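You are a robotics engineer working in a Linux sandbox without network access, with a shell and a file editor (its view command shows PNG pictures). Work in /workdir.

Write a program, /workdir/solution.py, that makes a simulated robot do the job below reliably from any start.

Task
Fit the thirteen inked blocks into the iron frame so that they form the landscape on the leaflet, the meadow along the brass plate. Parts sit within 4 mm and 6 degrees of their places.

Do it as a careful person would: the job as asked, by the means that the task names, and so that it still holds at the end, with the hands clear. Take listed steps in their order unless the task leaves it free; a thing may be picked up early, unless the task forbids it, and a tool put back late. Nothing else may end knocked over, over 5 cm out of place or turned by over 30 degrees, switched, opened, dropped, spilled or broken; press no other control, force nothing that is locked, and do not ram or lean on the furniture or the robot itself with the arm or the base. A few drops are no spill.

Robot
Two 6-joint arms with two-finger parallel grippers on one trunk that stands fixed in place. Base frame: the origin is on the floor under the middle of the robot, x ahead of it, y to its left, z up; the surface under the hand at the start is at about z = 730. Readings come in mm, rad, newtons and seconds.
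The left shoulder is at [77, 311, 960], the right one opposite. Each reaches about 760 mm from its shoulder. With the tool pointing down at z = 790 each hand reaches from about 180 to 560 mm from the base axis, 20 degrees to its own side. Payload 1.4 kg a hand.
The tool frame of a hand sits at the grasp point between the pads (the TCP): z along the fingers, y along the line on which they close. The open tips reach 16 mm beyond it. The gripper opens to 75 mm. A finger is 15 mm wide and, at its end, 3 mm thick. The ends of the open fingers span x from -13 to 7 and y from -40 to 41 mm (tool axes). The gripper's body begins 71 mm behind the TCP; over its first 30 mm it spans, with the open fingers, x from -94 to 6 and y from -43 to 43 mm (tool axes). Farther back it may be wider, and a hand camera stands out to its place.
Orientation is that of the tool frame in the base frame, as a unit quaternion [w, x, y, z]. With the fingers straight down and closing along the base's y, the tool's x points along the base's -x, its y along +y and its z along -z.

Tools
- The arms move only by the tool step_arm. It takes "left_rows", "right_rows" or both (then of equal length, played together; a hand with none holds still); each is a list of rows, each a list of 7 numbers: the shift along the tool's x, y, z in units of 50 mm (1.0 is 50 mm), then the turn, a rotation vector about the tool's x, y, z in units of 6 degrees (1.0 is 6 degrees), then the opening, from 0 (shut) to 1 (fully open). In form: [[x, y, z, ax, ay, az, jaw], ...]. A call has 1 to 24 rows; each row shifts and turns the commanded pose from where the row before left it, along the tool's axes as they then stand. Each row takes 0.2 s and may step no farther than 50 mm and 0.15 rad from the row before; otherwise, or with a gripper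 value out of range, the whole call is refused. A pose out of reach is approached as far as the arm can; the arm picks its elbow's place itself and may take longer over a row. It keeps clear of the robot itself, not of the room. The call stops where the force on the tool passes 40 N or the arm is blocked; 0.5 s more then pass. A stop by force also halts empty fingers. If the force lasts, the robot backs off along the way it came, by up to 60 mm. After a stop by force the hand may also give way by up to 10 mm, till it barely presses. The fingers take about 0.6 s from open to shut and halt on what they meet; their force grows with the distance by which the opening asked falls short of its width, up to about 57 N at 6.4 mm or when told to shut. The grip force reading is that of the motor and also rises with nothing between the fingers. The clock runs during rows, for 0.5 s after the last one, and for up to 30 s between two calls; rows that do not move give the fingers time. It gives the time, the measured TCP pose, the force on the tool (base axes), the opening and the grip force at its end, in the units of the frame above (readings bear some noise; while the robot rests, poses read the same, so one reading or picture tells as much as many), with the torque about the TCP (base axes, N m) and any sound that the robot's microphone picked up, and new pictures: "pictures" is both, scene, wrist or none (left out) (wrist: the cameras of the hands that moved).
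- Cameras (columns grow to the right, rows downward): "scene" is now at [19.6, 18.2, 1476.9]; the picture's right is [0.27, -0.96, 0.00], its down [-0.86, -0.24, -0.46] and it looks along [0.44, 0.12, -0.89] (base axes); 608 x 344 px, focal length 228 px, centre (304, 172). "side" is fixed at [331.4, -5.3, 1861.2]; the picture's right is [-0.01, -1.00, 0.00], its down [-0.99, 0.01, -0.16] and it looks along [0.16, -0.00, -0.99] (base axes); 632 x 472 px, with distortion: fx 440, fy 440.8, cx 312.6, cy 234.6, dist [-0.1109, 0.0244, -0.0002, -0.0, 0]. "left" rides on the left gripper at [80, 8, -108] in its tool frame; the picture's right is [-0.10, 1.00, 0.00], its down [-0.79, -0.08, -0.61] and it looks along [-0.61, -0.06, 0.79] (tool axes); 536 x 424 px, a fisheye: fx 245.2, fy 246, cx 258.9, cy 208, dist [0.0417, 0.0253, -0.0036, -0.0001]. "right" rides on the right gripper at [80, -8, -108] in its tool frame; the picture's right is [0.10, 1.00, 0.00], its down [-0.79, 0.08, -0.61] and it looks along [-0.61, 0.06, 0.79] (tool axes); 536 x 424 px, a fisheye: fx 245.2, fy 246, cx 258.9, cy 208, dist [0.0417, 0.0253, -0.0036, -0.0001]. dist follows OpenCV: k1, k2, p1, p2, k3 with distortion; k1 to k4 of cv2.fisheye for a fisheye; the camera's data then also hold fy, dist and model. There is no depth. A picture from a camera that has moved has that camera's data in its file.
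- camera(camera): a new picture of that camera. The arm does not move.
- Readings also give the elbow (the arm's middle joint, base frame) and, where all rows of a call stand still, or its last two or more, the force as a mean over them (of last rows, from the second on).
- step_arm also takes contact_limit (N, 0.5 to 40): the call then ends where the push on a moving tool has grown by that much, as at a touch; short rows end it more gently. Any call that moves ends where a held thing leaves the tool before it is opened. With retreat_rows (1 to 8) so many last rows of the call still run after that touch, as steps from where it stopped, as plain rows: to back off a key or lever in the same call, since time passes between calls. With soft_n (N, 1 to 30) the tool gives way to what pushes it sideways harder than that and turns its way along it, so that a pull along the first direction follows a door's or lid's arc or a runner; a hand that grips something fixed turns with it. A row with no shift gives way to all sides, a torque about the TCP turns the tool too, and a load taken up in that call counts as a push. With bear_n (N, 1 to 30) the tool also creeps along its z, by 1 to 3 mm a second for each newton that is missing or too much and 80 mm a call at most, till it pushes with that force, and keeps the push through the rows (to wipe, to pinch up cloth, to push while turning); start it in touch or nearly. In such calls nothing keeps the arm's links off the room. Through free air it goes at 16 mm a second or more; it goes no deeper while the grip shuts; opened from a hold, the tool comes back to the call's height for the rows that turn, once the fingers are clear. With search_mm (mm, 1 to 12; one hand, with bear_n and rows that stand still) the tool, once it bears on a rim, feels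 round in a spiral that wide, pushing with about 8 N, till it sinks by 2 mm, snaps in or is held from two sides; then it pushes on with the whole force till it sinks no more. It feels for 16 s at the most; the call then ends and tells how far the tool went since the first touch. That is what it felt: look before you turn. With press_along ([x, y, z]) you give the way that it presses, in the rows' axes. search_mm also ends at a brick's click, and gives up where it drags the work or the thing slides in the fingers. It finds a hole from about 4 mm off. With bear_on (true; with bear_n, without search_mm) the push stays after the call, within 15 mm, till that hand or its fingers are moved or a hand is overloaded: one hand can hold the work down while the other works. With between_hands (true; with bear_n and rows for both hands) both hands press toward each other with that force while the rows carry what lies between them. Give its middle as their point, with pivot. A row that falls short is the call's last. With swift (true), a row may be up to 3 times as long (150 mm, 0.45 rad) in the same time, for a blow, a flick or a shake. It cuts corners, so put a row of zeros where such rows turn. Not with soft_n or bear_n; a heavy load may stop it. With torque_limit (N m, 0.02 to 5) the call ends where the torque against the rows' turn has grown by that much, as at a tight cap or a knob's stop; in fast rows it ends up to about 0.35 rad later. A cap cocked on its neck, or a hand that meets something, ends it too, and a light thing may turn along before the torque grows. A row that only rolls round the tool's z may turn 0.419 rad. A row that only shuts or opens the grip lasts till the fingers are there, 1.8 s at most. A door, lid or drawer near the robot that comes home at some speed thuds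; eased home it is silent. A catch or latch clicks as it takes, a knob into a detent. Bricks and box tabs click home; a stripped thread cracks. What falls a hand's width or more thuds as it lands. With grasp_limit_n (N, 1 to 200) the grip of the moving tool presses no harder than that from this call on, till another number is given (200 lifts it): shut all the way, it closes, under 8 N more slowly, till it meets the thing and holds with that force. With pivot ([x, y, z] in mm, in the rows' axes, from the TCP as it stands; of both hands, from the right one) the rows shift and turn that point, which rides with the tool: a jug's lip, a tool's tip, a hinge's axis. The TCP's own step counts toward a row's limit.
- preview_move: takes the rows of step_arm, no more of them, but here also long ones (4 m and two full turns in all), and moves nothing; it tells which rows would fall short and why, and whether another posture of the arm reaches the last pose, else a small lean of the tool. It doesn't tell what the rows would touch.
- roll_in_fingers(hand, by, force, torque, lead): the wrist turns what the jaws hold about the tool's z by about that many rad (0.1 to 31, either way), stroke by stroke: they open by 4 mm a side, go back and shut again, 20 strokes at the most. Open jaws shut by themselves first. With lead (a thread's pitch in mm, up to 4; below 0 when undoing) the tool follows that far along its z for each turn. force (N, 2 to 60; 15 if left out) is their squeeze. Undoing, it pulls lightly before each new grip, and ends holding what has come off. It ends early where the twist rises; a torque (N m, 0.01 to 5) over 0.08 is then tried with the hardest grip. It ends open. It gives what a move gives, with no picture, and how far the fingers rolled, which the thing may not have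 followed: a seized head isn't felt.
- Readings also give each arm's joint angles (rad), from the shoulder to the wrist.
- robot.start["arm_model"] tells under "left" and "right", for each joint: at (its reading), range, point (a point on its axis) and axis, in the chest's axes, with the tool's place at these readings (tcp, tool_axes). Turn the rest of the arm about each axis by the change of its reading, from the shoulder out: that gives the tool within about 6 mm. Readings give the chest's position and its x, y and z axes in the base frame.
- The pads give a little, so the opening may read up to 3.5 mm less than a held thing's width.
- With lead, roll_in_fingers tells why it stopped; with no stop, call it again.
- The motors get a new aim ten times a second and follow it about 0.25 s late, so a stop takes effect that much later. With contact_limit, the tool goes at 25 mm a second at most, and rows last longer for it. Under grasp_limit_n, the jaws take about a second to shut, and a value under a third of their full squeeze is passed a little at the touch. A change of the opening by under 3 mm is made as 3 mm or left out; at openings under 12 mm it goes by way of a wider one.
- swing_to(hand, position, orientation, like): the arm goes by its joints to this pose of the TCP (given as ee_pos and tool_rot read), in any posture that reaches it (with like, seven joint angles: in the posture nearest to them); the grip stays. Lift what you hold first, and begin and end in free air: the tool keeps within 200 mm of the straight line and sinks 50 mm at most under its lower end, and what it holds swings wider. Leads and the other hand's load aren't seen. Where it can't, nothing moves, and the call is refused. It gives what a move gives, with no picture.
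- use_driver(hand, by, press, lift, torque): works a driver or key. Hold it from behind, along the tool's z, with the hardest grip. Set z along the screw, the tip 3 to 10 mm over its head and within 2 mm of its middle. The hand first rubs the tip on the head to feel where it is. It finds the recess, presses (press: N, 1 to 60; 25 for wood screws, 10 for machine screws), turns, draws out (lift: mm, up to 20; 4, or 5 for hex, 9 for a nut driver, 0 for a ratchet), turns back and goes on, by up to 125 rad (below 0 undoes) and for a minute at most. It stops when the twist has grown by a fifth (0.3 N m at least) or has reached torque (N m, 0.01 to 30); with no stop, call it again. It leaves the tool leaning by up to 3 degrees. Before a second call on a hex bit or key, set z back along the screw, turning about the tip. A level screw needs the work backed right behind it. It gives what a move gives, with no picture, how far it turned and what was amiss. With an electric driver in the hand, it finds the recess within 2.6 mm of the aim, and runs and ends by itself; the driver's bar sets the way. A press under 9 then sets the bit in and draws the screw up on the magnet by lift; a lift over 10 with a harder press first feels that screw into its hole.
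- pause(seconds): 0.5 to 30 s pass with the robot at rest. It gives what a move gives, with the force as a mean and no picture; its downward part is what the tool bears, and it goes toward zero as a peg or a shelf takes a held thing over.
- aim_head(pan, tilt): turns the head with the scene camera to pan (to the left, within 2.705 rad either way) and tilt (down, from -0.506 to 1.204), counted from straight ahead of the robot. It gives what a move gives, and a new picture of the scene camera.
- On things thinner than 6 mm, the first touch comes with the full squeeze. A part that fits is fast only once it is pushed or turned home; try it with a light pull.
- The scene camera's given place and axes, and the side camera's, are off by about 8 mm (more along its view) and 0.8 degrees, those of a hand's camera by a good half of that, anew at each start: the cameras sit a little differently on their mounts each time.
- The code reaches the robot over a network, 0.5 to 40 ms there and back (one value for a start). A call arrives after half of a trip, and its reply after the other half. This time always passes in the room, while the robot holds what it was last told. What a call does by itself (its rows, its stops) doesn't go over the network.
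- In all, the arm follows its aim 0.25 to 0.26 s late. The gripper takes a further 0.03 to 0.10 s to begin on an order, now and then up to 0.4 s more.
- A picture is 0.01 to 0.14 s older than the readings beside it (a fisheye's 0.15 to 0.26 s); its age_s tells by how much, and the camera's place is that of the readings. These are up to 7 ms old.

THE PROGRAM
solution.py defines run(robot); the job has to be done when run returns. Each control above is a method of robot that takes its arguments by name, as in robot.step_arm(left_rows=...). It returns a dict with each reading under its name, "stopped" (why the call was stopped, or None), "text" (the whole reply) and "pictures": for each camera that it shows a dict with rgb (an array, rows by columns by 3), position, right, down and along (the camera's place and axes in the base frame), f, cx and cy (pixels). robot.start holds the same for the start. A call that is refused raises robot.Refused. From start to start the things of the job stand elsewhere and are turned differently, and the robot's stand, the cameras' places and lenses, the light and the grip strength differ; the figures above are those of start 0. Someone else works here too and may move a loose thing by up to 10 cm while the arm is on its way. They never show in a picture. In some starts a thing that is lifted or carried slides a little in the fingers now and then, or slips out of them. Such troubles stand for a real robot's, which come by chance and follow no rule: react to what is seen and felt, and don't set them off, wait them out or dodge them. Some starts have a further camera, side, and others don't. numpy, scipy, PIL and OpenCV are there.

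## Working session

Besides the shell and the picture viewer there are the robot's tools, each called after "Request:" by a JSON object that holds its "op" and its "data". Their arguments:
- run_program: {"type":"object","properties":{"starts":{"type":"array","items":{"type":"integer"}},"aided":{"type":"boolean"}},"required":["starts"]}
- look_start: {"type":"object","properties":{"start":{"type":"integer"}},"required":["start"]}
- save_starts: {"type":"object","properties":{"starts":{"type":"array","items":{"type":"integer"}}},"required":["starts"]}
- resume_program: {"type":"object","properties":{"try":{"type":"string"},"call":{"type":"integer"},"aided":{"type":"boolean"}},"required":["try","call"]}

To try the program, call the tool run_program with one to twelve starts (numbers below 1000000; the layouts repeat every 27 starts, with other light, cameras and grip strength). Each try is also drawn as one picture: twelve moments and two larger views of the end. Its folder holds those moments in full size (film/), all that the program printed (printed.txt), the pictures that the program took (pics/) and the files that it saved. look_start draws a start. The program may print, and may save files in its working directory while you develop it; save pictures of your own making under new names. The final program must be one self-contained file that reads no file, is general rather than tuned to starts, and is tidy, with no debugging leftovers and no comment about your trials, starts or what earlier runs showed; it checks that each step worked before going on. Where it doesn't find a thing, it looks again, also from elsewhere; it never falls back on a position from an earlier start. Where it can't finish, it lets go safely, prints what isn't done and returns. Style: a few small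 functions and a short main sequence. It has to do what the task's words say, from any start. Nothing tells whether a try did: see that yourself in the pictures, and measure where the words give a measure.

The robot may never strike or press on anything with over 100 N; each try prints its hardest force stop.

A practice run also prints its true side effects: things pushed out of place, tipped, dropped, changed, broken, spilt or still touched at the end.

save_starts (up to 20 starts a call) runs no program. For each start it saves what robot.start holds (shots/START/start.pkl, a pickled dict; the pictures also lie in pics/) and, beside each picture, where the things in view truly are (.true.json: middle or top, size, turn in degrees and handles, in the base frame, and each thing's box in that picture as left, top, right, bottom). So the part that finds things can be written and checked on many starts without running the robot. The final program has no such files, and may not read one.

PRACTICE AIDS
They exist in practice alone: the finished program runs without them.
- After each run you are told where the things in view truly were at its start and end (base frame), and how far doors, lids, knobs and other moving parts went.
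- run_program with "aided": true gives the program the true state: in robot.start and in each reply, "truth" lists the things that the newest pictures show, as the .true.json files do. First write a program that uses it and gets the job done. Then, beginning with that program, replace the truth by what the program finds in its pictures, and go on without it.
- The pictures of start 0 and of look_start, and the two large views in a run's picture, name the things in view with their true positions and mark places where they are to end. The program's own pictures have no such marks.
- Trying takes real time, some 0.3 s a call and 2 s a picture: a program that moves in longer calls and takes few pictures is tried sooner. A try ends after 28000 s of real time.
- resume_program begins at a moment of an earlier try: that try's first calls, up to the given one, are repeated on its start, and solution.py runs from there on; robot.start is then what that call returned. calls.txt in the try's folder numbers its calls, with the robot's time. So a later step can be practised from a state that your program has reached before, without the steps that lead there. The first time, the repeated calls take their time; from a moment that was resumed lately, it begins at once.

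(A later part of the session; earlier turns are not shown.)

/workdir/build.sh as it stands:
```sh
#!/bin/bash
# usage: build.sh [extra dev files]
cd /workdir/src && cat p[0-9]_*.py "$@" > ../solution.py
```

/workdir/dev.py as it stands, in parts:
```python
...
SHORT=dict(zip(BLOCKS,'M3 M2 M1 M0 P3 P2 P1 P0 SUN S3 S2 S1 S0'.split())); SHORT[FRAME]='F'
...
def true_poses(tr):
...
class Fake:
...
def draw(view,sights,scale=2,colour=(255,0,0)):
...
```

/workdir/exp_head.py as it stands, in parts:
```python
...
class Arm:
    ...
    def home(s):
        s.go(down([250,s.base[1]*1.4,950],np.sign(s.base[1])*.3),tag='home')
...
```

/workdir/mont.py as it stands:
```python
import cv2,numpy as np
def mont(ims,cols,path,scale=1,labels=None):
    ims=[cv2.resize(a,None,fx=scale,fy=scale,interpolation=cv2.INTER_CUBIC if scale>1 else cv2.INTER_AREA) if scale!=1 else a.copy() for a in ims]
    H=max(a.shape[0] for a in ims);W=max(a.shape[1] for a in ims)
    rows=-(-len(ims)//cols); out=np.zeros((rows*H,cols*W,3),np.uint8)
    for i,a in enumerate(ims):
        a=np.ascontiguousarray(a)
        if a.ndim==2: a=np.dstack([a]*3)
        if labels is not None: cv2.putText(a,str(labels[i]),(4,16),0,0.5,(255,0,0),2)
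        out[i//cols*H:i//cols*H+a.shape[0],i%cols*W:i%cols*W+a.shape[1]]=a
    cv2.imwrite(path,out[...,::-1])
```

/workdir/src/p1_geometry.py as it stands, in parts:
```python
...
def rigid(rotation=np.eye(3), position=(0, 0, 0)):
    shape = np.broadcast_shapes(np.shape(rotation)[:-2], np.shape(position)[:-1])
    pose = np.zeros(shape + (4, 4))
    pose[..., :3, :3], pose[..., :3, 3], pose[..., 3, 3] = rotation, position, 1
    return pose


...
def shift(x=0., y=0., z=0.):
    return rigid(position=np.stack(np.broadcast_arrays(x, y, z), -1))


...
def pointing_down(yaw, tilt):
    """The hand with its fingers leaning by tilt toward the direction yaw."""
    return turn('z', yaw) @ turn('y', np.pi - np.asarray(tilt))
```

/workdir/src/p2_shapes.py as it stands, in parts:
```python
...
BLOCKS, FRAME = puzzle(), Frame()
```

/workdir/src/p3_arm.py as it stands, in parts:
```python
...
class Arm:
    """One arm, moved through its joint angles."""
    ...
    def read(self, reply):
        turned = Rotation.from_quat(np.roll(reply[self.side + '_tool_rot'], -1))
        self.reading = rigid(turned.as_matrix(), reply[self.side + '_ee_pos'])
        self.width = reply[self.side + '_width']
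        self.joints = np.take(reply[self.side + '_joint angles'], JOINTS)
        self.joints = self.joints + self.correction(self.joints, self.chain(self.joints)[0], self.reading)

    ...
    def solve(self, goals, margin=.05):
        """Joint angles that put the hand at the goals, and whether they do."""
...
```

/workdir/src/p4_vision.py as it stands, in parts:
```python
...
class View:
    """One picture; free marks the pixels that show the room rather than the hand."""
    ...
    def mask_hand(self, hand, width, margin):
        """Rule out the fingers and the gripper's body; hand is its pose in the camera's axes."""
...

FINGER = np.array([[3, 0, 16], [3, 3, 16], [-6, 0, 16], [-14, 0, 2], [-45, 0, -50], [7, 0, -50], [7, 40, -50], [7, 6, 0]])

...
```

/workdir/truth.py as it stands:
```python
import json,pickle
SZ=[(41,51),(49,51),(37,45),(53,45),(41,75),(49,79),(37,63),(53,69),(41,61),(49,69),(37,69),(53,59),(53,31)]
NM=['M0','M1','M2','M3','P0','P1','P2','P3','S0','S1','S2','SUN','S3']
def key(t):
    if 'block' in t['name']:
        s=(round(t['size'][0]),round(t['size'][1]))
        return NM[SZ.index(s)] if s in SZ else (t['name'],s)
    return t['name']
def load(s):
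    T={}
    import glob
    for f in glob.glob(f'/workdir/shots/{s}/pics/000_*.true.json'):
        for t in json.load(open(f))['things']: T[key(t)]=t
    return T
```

Request:
{"op": "run_program", "data": {"starts": [3,12,31,47], "aided": true}}

```text
start 3: the program ran to its end; ended at 132 s after 106 calls; force stops 0; side effects: none; picture: runs/007_start3/film.png
truly, at the start (base frame, mm): iron frame middle [428.0, 98.0, 746.0], turned -8.0 degrees; meadow block middle [381.0, -203.0, 741.0], turned -92.0 degrees; mountain block middle [413.0, -60.0, 747.0], turned -78.0 degrees; sky block middle [618.0, 33.0, 749.0], turned 52.0 degrees; meadow block middle [646.0, -130.0, 749.0], turned 153.0 degrees; mountain block middle [371.0, 282.0, 741.0], turned -14.0 degrees; sky block middle [726.0, -243.0, 749.0], turned 3.0 degrees; meadow block middle [466.0, -216.0, 749.0], turned -164.0 degrees; mountain block middle [675.0, 379.0, 749.0], turned 33.0 degrees; sky block middle [579.0, -286.0, 748.0], turned -107.0 degrees; meadow block middle [472.0, 444.0, 749.0], turned -178.0 degrees; mountain block middle [578.0, 356.0, 749.0], turned -95.0 degrees; sun block middle [464.0, 327.0, 749.0], turned -69.0 degrees; sky block middle [601.0, 171.0, 749.0], turned -128.0 degrees; yellow t-shirt middle [581.0, 597.0, 763.0], its own corners (two of the hem, then the upper outer ends) [[628.0, 580.0, 731.0], [563.0, 585.0, 731.0], [496.0, 580.0, 731.0], [645.0, 635.0, 731.0]], the middle of its top edge [538.0, 594.0, 770.0], 18% lying open; gray project board middle [590.0, 100.0, 734.0], turned -90.0 degrees
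truly, at the end (base frame, mm): iron frame middle [428.0, 98.0, 746.0], turned -8.0 degrees; meadow block middle [381.0, -203.0, 741.0], turned -92.0 degrees; mountain block middle [413.0, -60.0, 747.0], turned -78.0 degrees; sky block middle [618.0, 33.0, 749.0], turned 52.0 degrees; meadow block middle [646.0, -130.0, 749.0], turned 153.0 degrees; mountain block middle [371.0, 282.0, 741.0], turned -14.0 degrees; sky block middle [726.0, -243.0, 749.0], turned 3.0 degrees; meadow block middle [468.0, -216.0, 749.0], turned -164.0 degrees; mountain block middle [675.0, 379.0, 749.0], turned 33.0 degrees; sky block middle [579.0, -286.0, 748.0], turned -107.0 degrees; meadow block middle [473.0, 444.0, 749.0], turned -178.0 degrees; mountain block middle [578.0, 356.0, 749.0], turned -95.0 degrees; sun block middle [464.0, 327.0, 749.0], turned -69.0 degrees; sky block middle [601.0, 171.0, 749.0], turned -128.0 degrees; yellow t-shirt middle [581.0, 597.0, 763.0], its own corners (two of the hem, then the upper outer ends) [[628.0, 580.0, 731.0], [563.0, 585.0, 731.0], [496.0, 580.0, 731.0], [645.0, 635.0, 731.0]], the middle of its top edge [538.0, 594.0, 770.0], 18% lying open
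missing ['meadow block 1'] 61.54283380508423
right tips [0.3 1.1 5.3] 8
meadow block 3 0 match 0.95 0.60 pre [ 1.3 -0.1 -4.2] seen [ 2.  -0.3 -3.2] ekf [ 1.8 -0.3 -3.5]
meadow block 3 15 match 0.93 0.66 pre [ 0.1 -0.2 -2.8] seen [-0.4 -0.7 -1.3] ekf [-0.5 -0.7 -1.5]
meadow block 3 30 match 0.95 0.74 pre [-4.1 -0.4  0.4] seen [-1.7 -0.   0.2] ekf [-2.1 -0.1  0. ]
left tips [11.9 -0.8  1.6] 10
meadow block 4 0 match 0.97 0.56 pre [-0.9  0.2 -2. ] seen [-0.1  1.1 -2.8] ekf [-0.1  1.  -2.6]
meadow block 4 15 match 0.96 0.59 pre [-0.4  0.1 -1.4] seen [ 0.5  0.4 -1.8] ekf [ 0.4  0.3 -1.8]
meadow block 4 30 match 0.97 0.66 pre [-4.7 -2.   0.7] seen [-2.5 -0.9 -0.5] ekf [-2.8 -1.  -0.6]
real 138.6646022796631

start 12: the program ran to its end; ended at 102 s after 77 calls; force stops 0; side effects: none; picture: runs/007_start12/film.png
truly, at the start (base frame, mm): iron frame middle [472.0, 50.0, 746.0], turned -90.0 degrees; meadow block middle [414.0, -335.0, 748.0], turned -112.0 degrees; mountain block middle [369.0, -133.0, 747.0], turned 1.0 degrees; sky block middle [654.0, 103.0, 749.0], turned -40.0 degrees; meadow block middle [569.0, -205.0, 749.0], turned 110.0 degrees; mountain block middle [422.0, 218.0, 749.0], turned -92.0 degrees; sky block middle [683.0, -226.0, 749.0], turned -51.0 degrees; meadow block middle [299.0, -283.0, 741.0], turned -137.0 degrees; mountain block middle [528.0, 394.0, 749.0], turned -95.0 degrees; sky block middle [580.0, -334.0, 748.0], turned 121.0 degrees; meadow block middle [375.0, 410.0, 749.0], turned 160.0 degrees; mountain block middle [528.0, 306.0, 749.0], turned -95.0 degrees; sun block middle [422.0, 306.0, 749.0], turned -85.0 degrees; sky block middle [579.0, -126.0, 749.0], turned 90.0 degrees; gray project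 board middle [540.0, 50.0, 734.0], turned -90.0 degrees
truly, at the end (base frame, mm): iron frame middle [472.0, 50.0, 746.0], turned -90.0 degrees; meadow block middle [414.0, -335.0, 748.0], turned -112.0 degrees; mountain block middle [369.0, -133.0, 747.0], turned 1.0 degrees; sky block middle [654.0, 103.0, 749.0], turned -40.0 degrees; meadow block middle [569.0, -205.0, 749.0], turned 110.0 degrees; mountain block middle [422.0, 218.0, 749.0], turned -92.0 degrees; sky block middle [683.0, -226.0, 749.0], turned -51.0 degrees; meadow block middle [299.0, -283.0, 741.0], turned -137.0 degrees; mountain block middle [528.0, 394.0, 749.0], turned -95.0 degrees; sky block middle [580.0, -334.0, 748.0], turned 121.0 degrees; meadow block middle [378.0, 411.0, 749.0], turned 160.0 degrees; mountain block middle [528.0, 306.0, 749.0], turned -95.0 degrees; sun block middle [422.0, 306.0, 749.0], turned -85.0 degrees; sky block middle [579.0, -126.0, 749.0], turned 90.0 degrees; yellow t-shirt middle [531.0, 547.0, 763.0], its own corners (two of the hem, then the upper outer ends) [[578.0, 530.0, 731.0], [513.0, 535.0, 731.0], [446.0, 530.0, 731.0], [595.0, 585.0, 731.0]], the middle of its top edge [488.0, 544.0, 770.0], 18% lying open
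missing ['meadow block 1'] 68.0202624797821
right tips [10.4  0.  -4.3] 10
none
left tips [-5.  -3.2  1.2] 9
meadow block 4 0 match 0.92 0.64 pre [ 1.4 -0.4 -2.4] seen [ 0.8  1.3 -1.9] ekf [ 0.8  1.1 -2.1]
meadow block 4 15 match 0.95 0.66 pre [ 2.2  0.3 -0.5] seen [ 0.9  1.7 -0.6] ekf [ 1.   1.6 -0.6]
meadow block 4 30 match 0.95 0.71 pre [ 0.3 -0.7  0.8] seen [1.6 0.2 0.4] ekf [ 1.4 -0.   0.3]
real 108.0316755771637

start 31: the program ran to its end; ended at 118 s after 89 calls; force stops 0; side effects: none; picture: runs/007_start31/film.png
truly, at the start (base frame, mm): iron frame middle [472.0, 0.0, 746.0], turned -90.0 degrees; meadow block middle [363.0, -358.0, 747.0], turned -47.0 degrees; mountain block middle [377.0, -164.0, 749.0], turned -44.0 degrees; sky block middle [549.0, 185.0, 749.0], turned -73.0 degrees; meadow block middle [639.0, -363.0, 749.0], turned 83.0 degrees; mountain block middle [299.0, 123.0, 741.0], turned 152.0 degrees; sky block middle [516.0, -235.0, 749.0], turned -112.0 degrees; meadow block middle [394.0, -266.0, 749.0], turned 134.0 degrees; mountain block middle [634.0, 220.0, 749.0], turned -152.0 degrees; sky block middle [534.0, -382.0, 749.0], turned 20.0 degrees; meadow block middle [370.0, 352.0, 748.0], turned -11.0 degrees; mountain block middle [547.0, 317.0, 749.0], turned -136.0 degrees; sun block middle [363.0, 221.0, 747.0], turned -97.0 degrees; sky block middle [625.0, 46.0, 749.0], turned 107.0 degrees; gray project board middle [540.0, 0.0, 734.0], turned -90.0 degrees
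truly, at the end (base frame, mm): iron frame middle [472.0, 0.0, 746.0], turned -90.0 degrees; meadow block middle [363.0, -358.0, 747.0], turned -47.0 degrees; mountain block middle [377.0, -164.0, 749.0], turned -44.0 degrees; sky block middle [549.0, 185.0, 749.0], turned -73.0 degrees; meadow block middle [639.0, -363.0, 749.0], turned 83.0 degrees; mountain block middle [299.0, 123.0, 741.0], turned 152.0 degrees; sky block middle [516.0, -235.0, 749.0], turned -112.0 degrees; meadow block middle [394.0, -266.0, 749.0], turned 134.0 degrees; mountain block middle [634.0, 220.0, 749.0], turned -152.0 degrees; sky block middle [537.0, -383.0, 749.0], turned 20.0 degrees; meadow block middle [370.0, 352.0, 748.0], turned -11.0 degrees; mountain block middle [547.0, 317.0, 749.0], turned -136.0 degrees; sun block middle [363.0, 221.0, 747.0], turned -97.0 degrees; sky block middle [625.0, 46.0, 749.0], turned 107.0 degrees; yellow t-shirt middle [531.0, 497.0, 763.0], its own corners (two of the hem, then the upper outer ends) [[578.0, 480.0, 731.0], [513.0, 485.0, 731.0], [446.0, 480.0, 731.0], [595.0, 535.0, 731.0]], the middle of its top edge [488.0, 494.0, 770.0], 18% lying open
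missing [] 89.4224808216095
right tips [11.  -3.4 -4.9] 14
sky block 3 0 match 0.98 0.71 pre [-1.1 -0.  -4.6] seen [-1.5 -2.7 -3.4] ekf [-1.4 -2.6 -3.6]
sky block 3 15 match 0.97 0.72 pre [ 2.5 -1.3 -0.3] seen [ 0.5  0.1 -1.9] ekf [ 0.6 -0.  -1.9]
sky block 3 30 match 0.96 0.74 pre [ 0.6 -0.9 -0.5] seen [-2.2  1.  -0.6] ekf [-1.7  0.8 -0.9]
left tips [ 3.5 -0.7 -3.8] 11
none
real 129.33469986915588

start 47: the program ran to its end; ended at 135 s after 109 calls; force stops 0; side effects: none; picture: runs/007_start47/film.png
truly, at the start (base frame, mm): iron frame middle [472.0, 100.0, 746.0], turned -90.0 degrees; meadow block middle [441.0, -237.0, 749.0], turned -63.0 degrees; mountain block middle [440.0, -111.0, 749.0], turned -84.0 degrees; sky block middle [656.0, 232.0, 749.0], turned 76.0 degrees; meadow block middle [548.0, -132.0, 749.0], turned 145.0 degrees; mountain block middle [422.0, 268.0, 749.0], turned -92.0 degrees; sky block middle [664.0, -220.0, 749.0], turned -118.0 degrees; meadow block middle [300.0, -171.0, 741.0], turned 180.0 degrees; mountain block middle [624.0, 374.0, 749.0], turned 9.0 degrees; sky block middle [563.0, -252.0, 749.0], turned -158.0 degrees; meadow block middle [367.0, 455.0, 747.0], turned -59.0 degrees; mountain block middle [528.0, 356.0, 749.0], turned -95.0 degrees; sun block middle [422.0, 356.0, 749.0], turned -85.0 degrees; sky block middle [650.0, -18.0, 749.0], turned -122.0 degrees; gray project board middle [540.0, 100.0, 734.0], turned -90.0 degrees
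truly, at the end (base frame, mm): iron frame middle [472.0, 100.0, 746.0], turned -90.0 degrees; meadow block middle [448.0, -236.0, 749.0], turned -63.0 degrees; mountain block middle [440.0, -111.0, 749.0], turned -84.0 degrees; sky block middle [656.0, 232.0, 749.0], turned 76.0 degrees; meadow block middle [548.0, -132.0, 749.0], turned 145.0 degrees; mountain block middle [422.0, 268.0, 749.0], turned -92.0 degrees; sky block middle [664.0, -220.0, 749.0], turned -118.0 degrees; meadow block middle [300.0, -171.0, 741.0], turned 180.0 degrees; mountain block middle [624.0, 374.0, 749.0], turned 9.0 degrees; sky block middle [563.0, -252.0, 749.0], turned -158.0 degrees; meadow block middle [367.0, 455.0, 747.0], turned -59.0 degrees; mountain block middle [528.0, 356.0, 749.0], turned -95.0 degrees; sun block middle [432.0, 357.0, 749.0], turned -85.0 degrees; sky block middle [650.0, -18.0, 749.0], turned -122.0 degrees; yellow t-shirt middle [531.0, 597.0, 763.0], its own corners (two of the hem, then the upper outer ends) [[578.0, 580.0, 731.0], [513.0, 585.0, 731.0], [446.0, 580.0, 731.0], [595.0, 635.0, 731.0]], the middle of its top edge [488.0, 594.0, 770.0], 18% lying open
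missing ['meadow block 3'] 73.68087935447693
right tips [-0.1 -2.5  1.6] 11
meadow block 1 0 match 0.98 0.58 pre [-1.4 -2.  -2.5] seen [ 0.2 -3.5 -2.9] ekf [ 0.1 -3.4 -2.9]
meadow block 1 15 match 0.96 0.63 pre [-0.3  0.6 -1.4] seen [-0.1  1.1 -1.5] ekf [-0.1  1.  -1.4]
meadow block 1 30 match 0.80 0.70 pre [1.4 6.8 0.5] seen [ 0.   6.2 -0.3] ekf [ 0.1  6.2 -0.3]
left tips [ 0.7  3.2 -1.6] 10
sun block 4 0 match 0.97 0.67 pre [-0.5 -1.2 -0.8] seen [ 1.9 -1.3 -1.9] ekf [ 1.7 -1.3 -1.6]
sun block 4 15 match 0.99 0.70 pre [ 0.3 -1.8 -0.4] seen [ 0.7 -1.2 -0.7] ekf [ 0.6 -1.3 -0.6]
lost [-0.1  8.9  1.9]
real 144.4687535762787
```

```bash
cd /workdir && sed -i 's/TIP = np.array(\[2., 40.3, 16.\])/TIP = np.array([4.4, 40.3, 18.8])/' src/p4_vision.py && ./build.sh && cat > b7.py <<'E'
from dev import *
ims=[]
for s,ks in [(3,[1,2,10,17]),(47,[1,8,10,17])]:
    L=pickle.load(open(f'runs/007_start{s}/log.pkl','rb'))
    for k in ks:
        e=L[k]; v=View(e['pic']); v.mask_hand(inv(e['mount'])@e['tips']@shift(-2.4,0,-2.8),e['width'],0)
        b=[b for b in BLOCKS if b.name==e['block']][0]
        ims.append(draw(v,[(b,e['pose'],'')],1.3)[100:480,100:600])
mont(ims,4,'v/a.png')
E
python b7.py
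```

```text
(no output)
```

View /workdir/v/a.png

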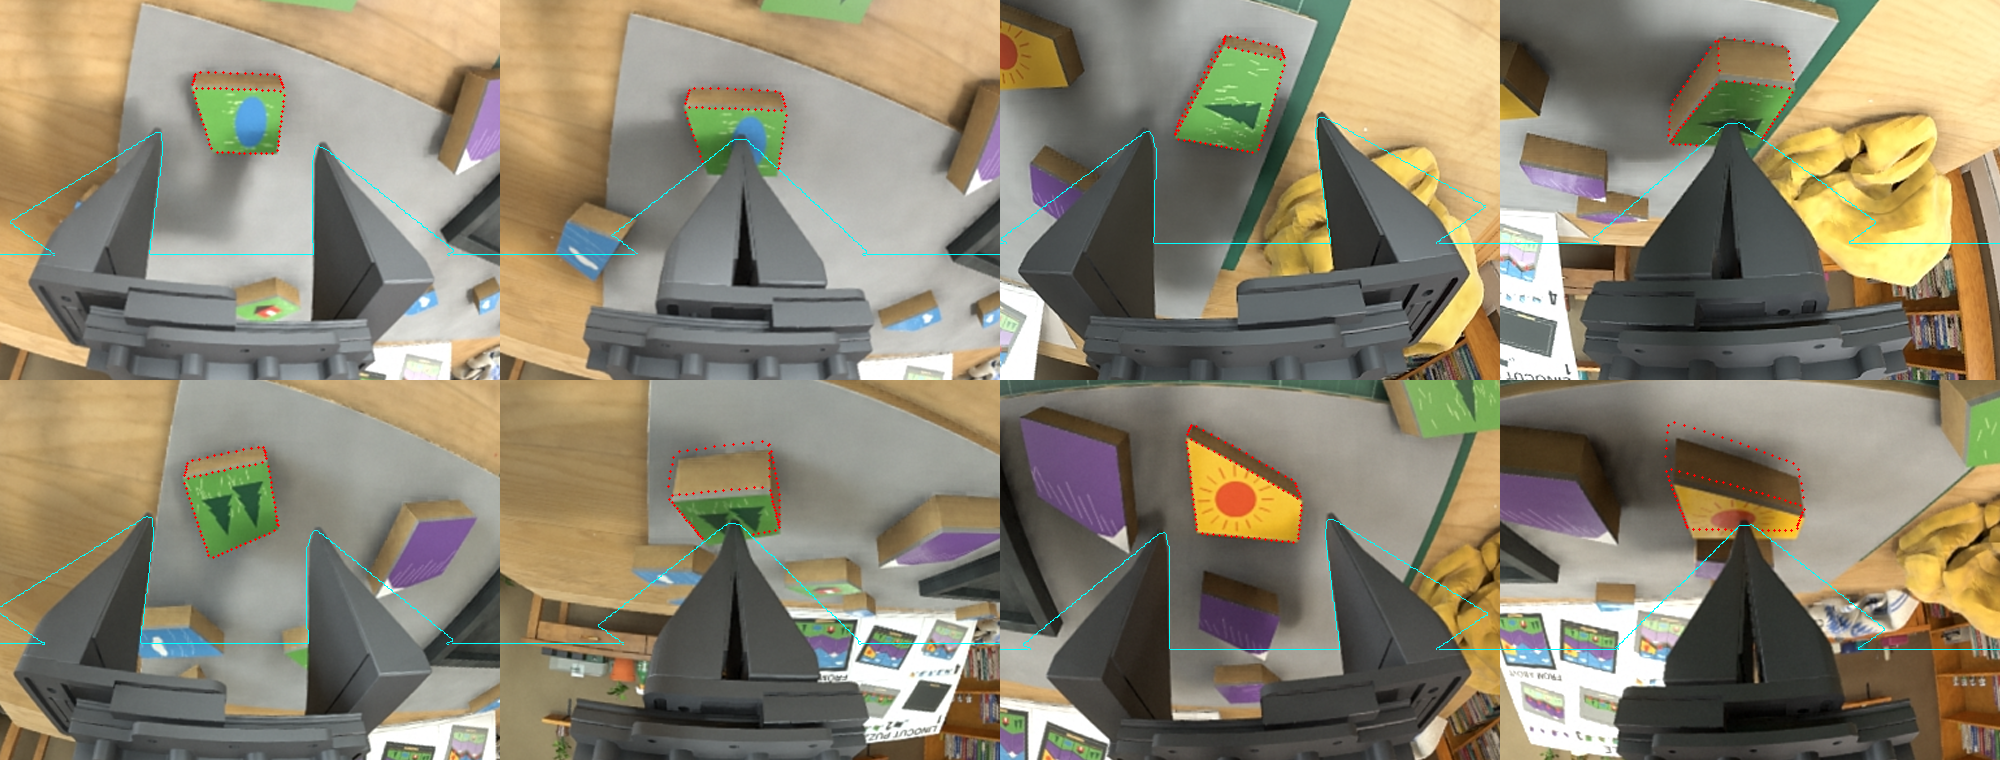

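```bash
cd /workdir && python - <<'E'
p='src/p4_vision.py';s=open(p).read()
a=s.index("FINGER = ");b=s.index("\n",a)
s=s[:a]+"FINGER = np.array([[6, 0, 18], [6, 3, 18], [-5, 0, 16], [-14, 0, 2], [-45, 0, -50], [7, 0, -50], [7, 26, -50], [7, 23, -36]])"+s[b:]
open(p,'w').write(s)
E
./build.sh; cat > c1.py <<'E'
from dev import *
from collections import Counter
T=np.radians(np.arange(0,46,5))
def grips(b,ang=0):
    y=(b.outline[:2,1].max()+b.outline[2:,1].min())/2
    return shift(0,y,-7)@pointing_down(np.array([np.pi/2,-np.pi/2])[:,None]+ang,T)@shift(z=-16)
place=Counter();C=Counter();hard=[]
for s in range(27):
    st=pickle.load(open(f'shots/{s}/start.pkl','rb')); W=true_poses(list(truth.load(s).values())); arms=[Arm(Fake(st),x) for x in('left','right')]
    row=[]
    for b in BLOCKS:
        if b not in W: row.append('?');continue
        G=grips(b)
        def ok(a,P):
            away=P[...,:3,3]-a.points[0]; away[...,2]=0; away/=norm(away,axis=-1,keepdims=True)
            return a.solve(rigid(position=away*10)@P)[1]&a.solve(shift(z=50)@P)[1]
        pl=np.array([ok(a,W[FRAME]@b.home@shift(z=5)@G) for a in arms]); pk=np.array([ok(a,W[b]@G) for a in arms])
        mt=lambda m:int(np.argmax(m.any((0,1)))*5) if m.any() else 99
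        tp,td,tk=mt(pl),mt(pl&pk),mt(pk)
        place[tp]+=1; C[td]+=1
        row.append(f'{tp}/{td}' if tk<99 else f'{tp}/X')
        if tk==99:
            angs=np.radians(np.arange(-90,91,5)); o=np.array([[ok(a,W[b]@grips(b,g)).any() for g in angs] for a in arms]).any(0)
            r=min(norm((W[b][:3,3]-a.points[0])[:2]) for a in arms)
            hard.append((s,SHORT[b],int(r),np.degrees(np.abs(angs[o]).min()).round() if o.any() else None,np.degrees(np.abs(angs[o]).max()).round() if o.any() else None))
    print(s,' '.join('%-6s'%x for x in row))
print('place',sorted(place.items()));print('direct',sorted(C.items()));print(len(hard),[tuple(x if not isinstance(x,np.floating) else int(x) for x in h) for h in hard])
E
time python c1.py
```

```text
0 15/30  0/5    0/X    0/0    25/45  0/10   0/0    0/5    0/0    0/X    0/99   0/X    0/X   
1 0/0    0/0    0/0    0/0    0/99   0/0    0/99   0/0    0/99   0/15   0/99   0/X    0/X   
2 0/99   0/0    0/99   0/10   0/15   5/99   5/5    0/99   10/10  15/X   15/15  20/45  10/30 
3 0/0    0/10   0/99   0/0    0/10   0/X    0/0    0/5    0/0    0/20   0/30   0/X    0/30  
4 0/10   0/99   0/99   0/10   0/15   5/35   5/5    0/20   10/30  15/99  15/99  20/25  10/10 
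5 0/0    5/5    0/99   0/99   0/99   0/X    0/99   0/0    0/99   0/99   0/0    0/X    0/99  
6 0/20   0/0    0/99   0/0    0/30   0/X    5/10   5/10   5/40   10/10  10/10  20/40  20/35 
7 5/10   5/15   0/99   0/35   15/20  15/15  10/10  5/5    25/30  30/X   25/35  25/45  20/45 
8 0/20   0/0    0/10   0/0    0/X    0/99   0/0    0/0    0/35   5/X    0/X    0/X    0/35  
9 0/0    0/10   0/25   0/99   0/0    0/99   0/0    0/99   10/10  20/99  10/35  5/99   5/5   
10 0/10   0/99   0/99   0/10   0/15   5/10   5/5    0/20   10/30  15/35  15/15  20/99  10/99 
11 0/0    0/99   0/99   0/40   0/0    0/25   0/99   0/10   10/10  20/X   10/35  5/99   5/99  
12 0/99   0/0    0/99   0/25   0/5    0/0    0/0    0/35   15/20  20/99  15/99  10/45  10/X  
13 0/0    0/10   0/25   0/20   0/0    0/5    0/99   0/0    10/10  20/40  10/35  5/X    5/X   
14 0/10   0/0    0/99   0/10   0/15   5/10   5/5    0/20   10/30  15/X   15/99  20/30  10/99 
15 0/99   0/5    0/15   0/99   0/10   0/10   0/99   15/45  0/0    0/40   0/0    0/35   0/99  
16 15/15  20/30  20/99  15/15  10/99  10/99  10/99  5/5    0/99   0/15   0/5    0/X    0/X   
17 0/0    0/45   0/0    5/10   0/99   0/99   0/5    0/0    0/0    0/0    0/0    0/25   0/X   
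18 0/0    0/30   0/99   0/99   0/0    0/5    0/0    0/0    0/0    0/45   0/15   0/X    0/5   
19 5/10   5/15   0/99   0/25   15/20  15/99  10/10  5/30   25/30  30/99  25/35  25/X   20/99 
20 0/0    0/10   0/99   0/40   0/0    0/X    0/0    0/25   10/10  20/45  10/35  5/45   5/99  
21 0/0    0/10   0/99   0/40   0/0    0/5    0/0    0/10   10/10  20/99  10/35  5/99   5/99  
22 0/0    0/15   0/20   0/15   0/0    0/0    0/0    0/99   0/0    0/40   0/0    0/40   0/X   
23 10/10  0/10   0/0    0/0    0/0    0/99   0/99   0/5    0/0    0/99   0/35   0/99   0/35  
24 0/5    0/0    0/99   0/0    0/15   0/99   0/0    0/99   5/25   10/25  10/10  10/X   5/99  
25 5/10   0/99   0/0    0/0    0/99   0/25   0/99   0/0    0/0    0/X    0/99   0/99   0/99  
26 0/0    0/40   0/99   0/99   0/99   0/99   0/0    0/15   10/15  15/99  10/20  10/99  5/40  
place [(0, 238), (5, 35), (10, 34), (15, 19), (20, 16), (25, 7), (30, 2)]
direct [(0, 73), (5, 21), (10, 41), (15, 20), (20, 12), (25, 11), (30, 14), (35, 17), (40, 11), (45, 10), (99, 121)]
31 [(0, 'M1', 572, 5, 90), (0, 'S3', 651, 5, 65), (0, 'S1', 633, 25, 90), (0, 'S0', 645, 35, 90), (1, 'S1', 585, 5, 90), (1, 'S0', 575, 10, 90), (2, 'S3', 652, 5, 90), (3, 'P2', 621, 20, 90), (3, 'S1', 669, 75, 90), (5, 'P2', 584, 20, 90), (5, 'S1', 628, 15, 90), (6, 'P2', 580, 5, 90), (7, 'S3', 680, None, None), (8, 'P3', 584, 25, 90), (8, 'S3', 584, 10, 90), (8, 'S2', 595, 5, 90), (8, 'S1', 633, 40, 90), (11, 'S3', 655, 15, 70), (12, 'S0', 628, 25, 90), (13, 'S1', 616, 25, 90), (13, 'S0', 597, 20, 90), (14, 'S3', 635, 45, 90), (16, 'S1', 619, 15, 90), (16, 'S0', 650, 40, 90), (17, 'S0', 597, 15, 90), (18, 'S1', 661, 60, 90), (19, 'S1', 672, None, None), (20, 'P2', 568, 20, 90), (22, 'S0', 624, 30, 90), (24, 'S1', 587, 5, 90), (25, 'S3', 616, 5, 90)]
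real	1m5.583s
user	1m5.557s
sys	0m0.104s
```

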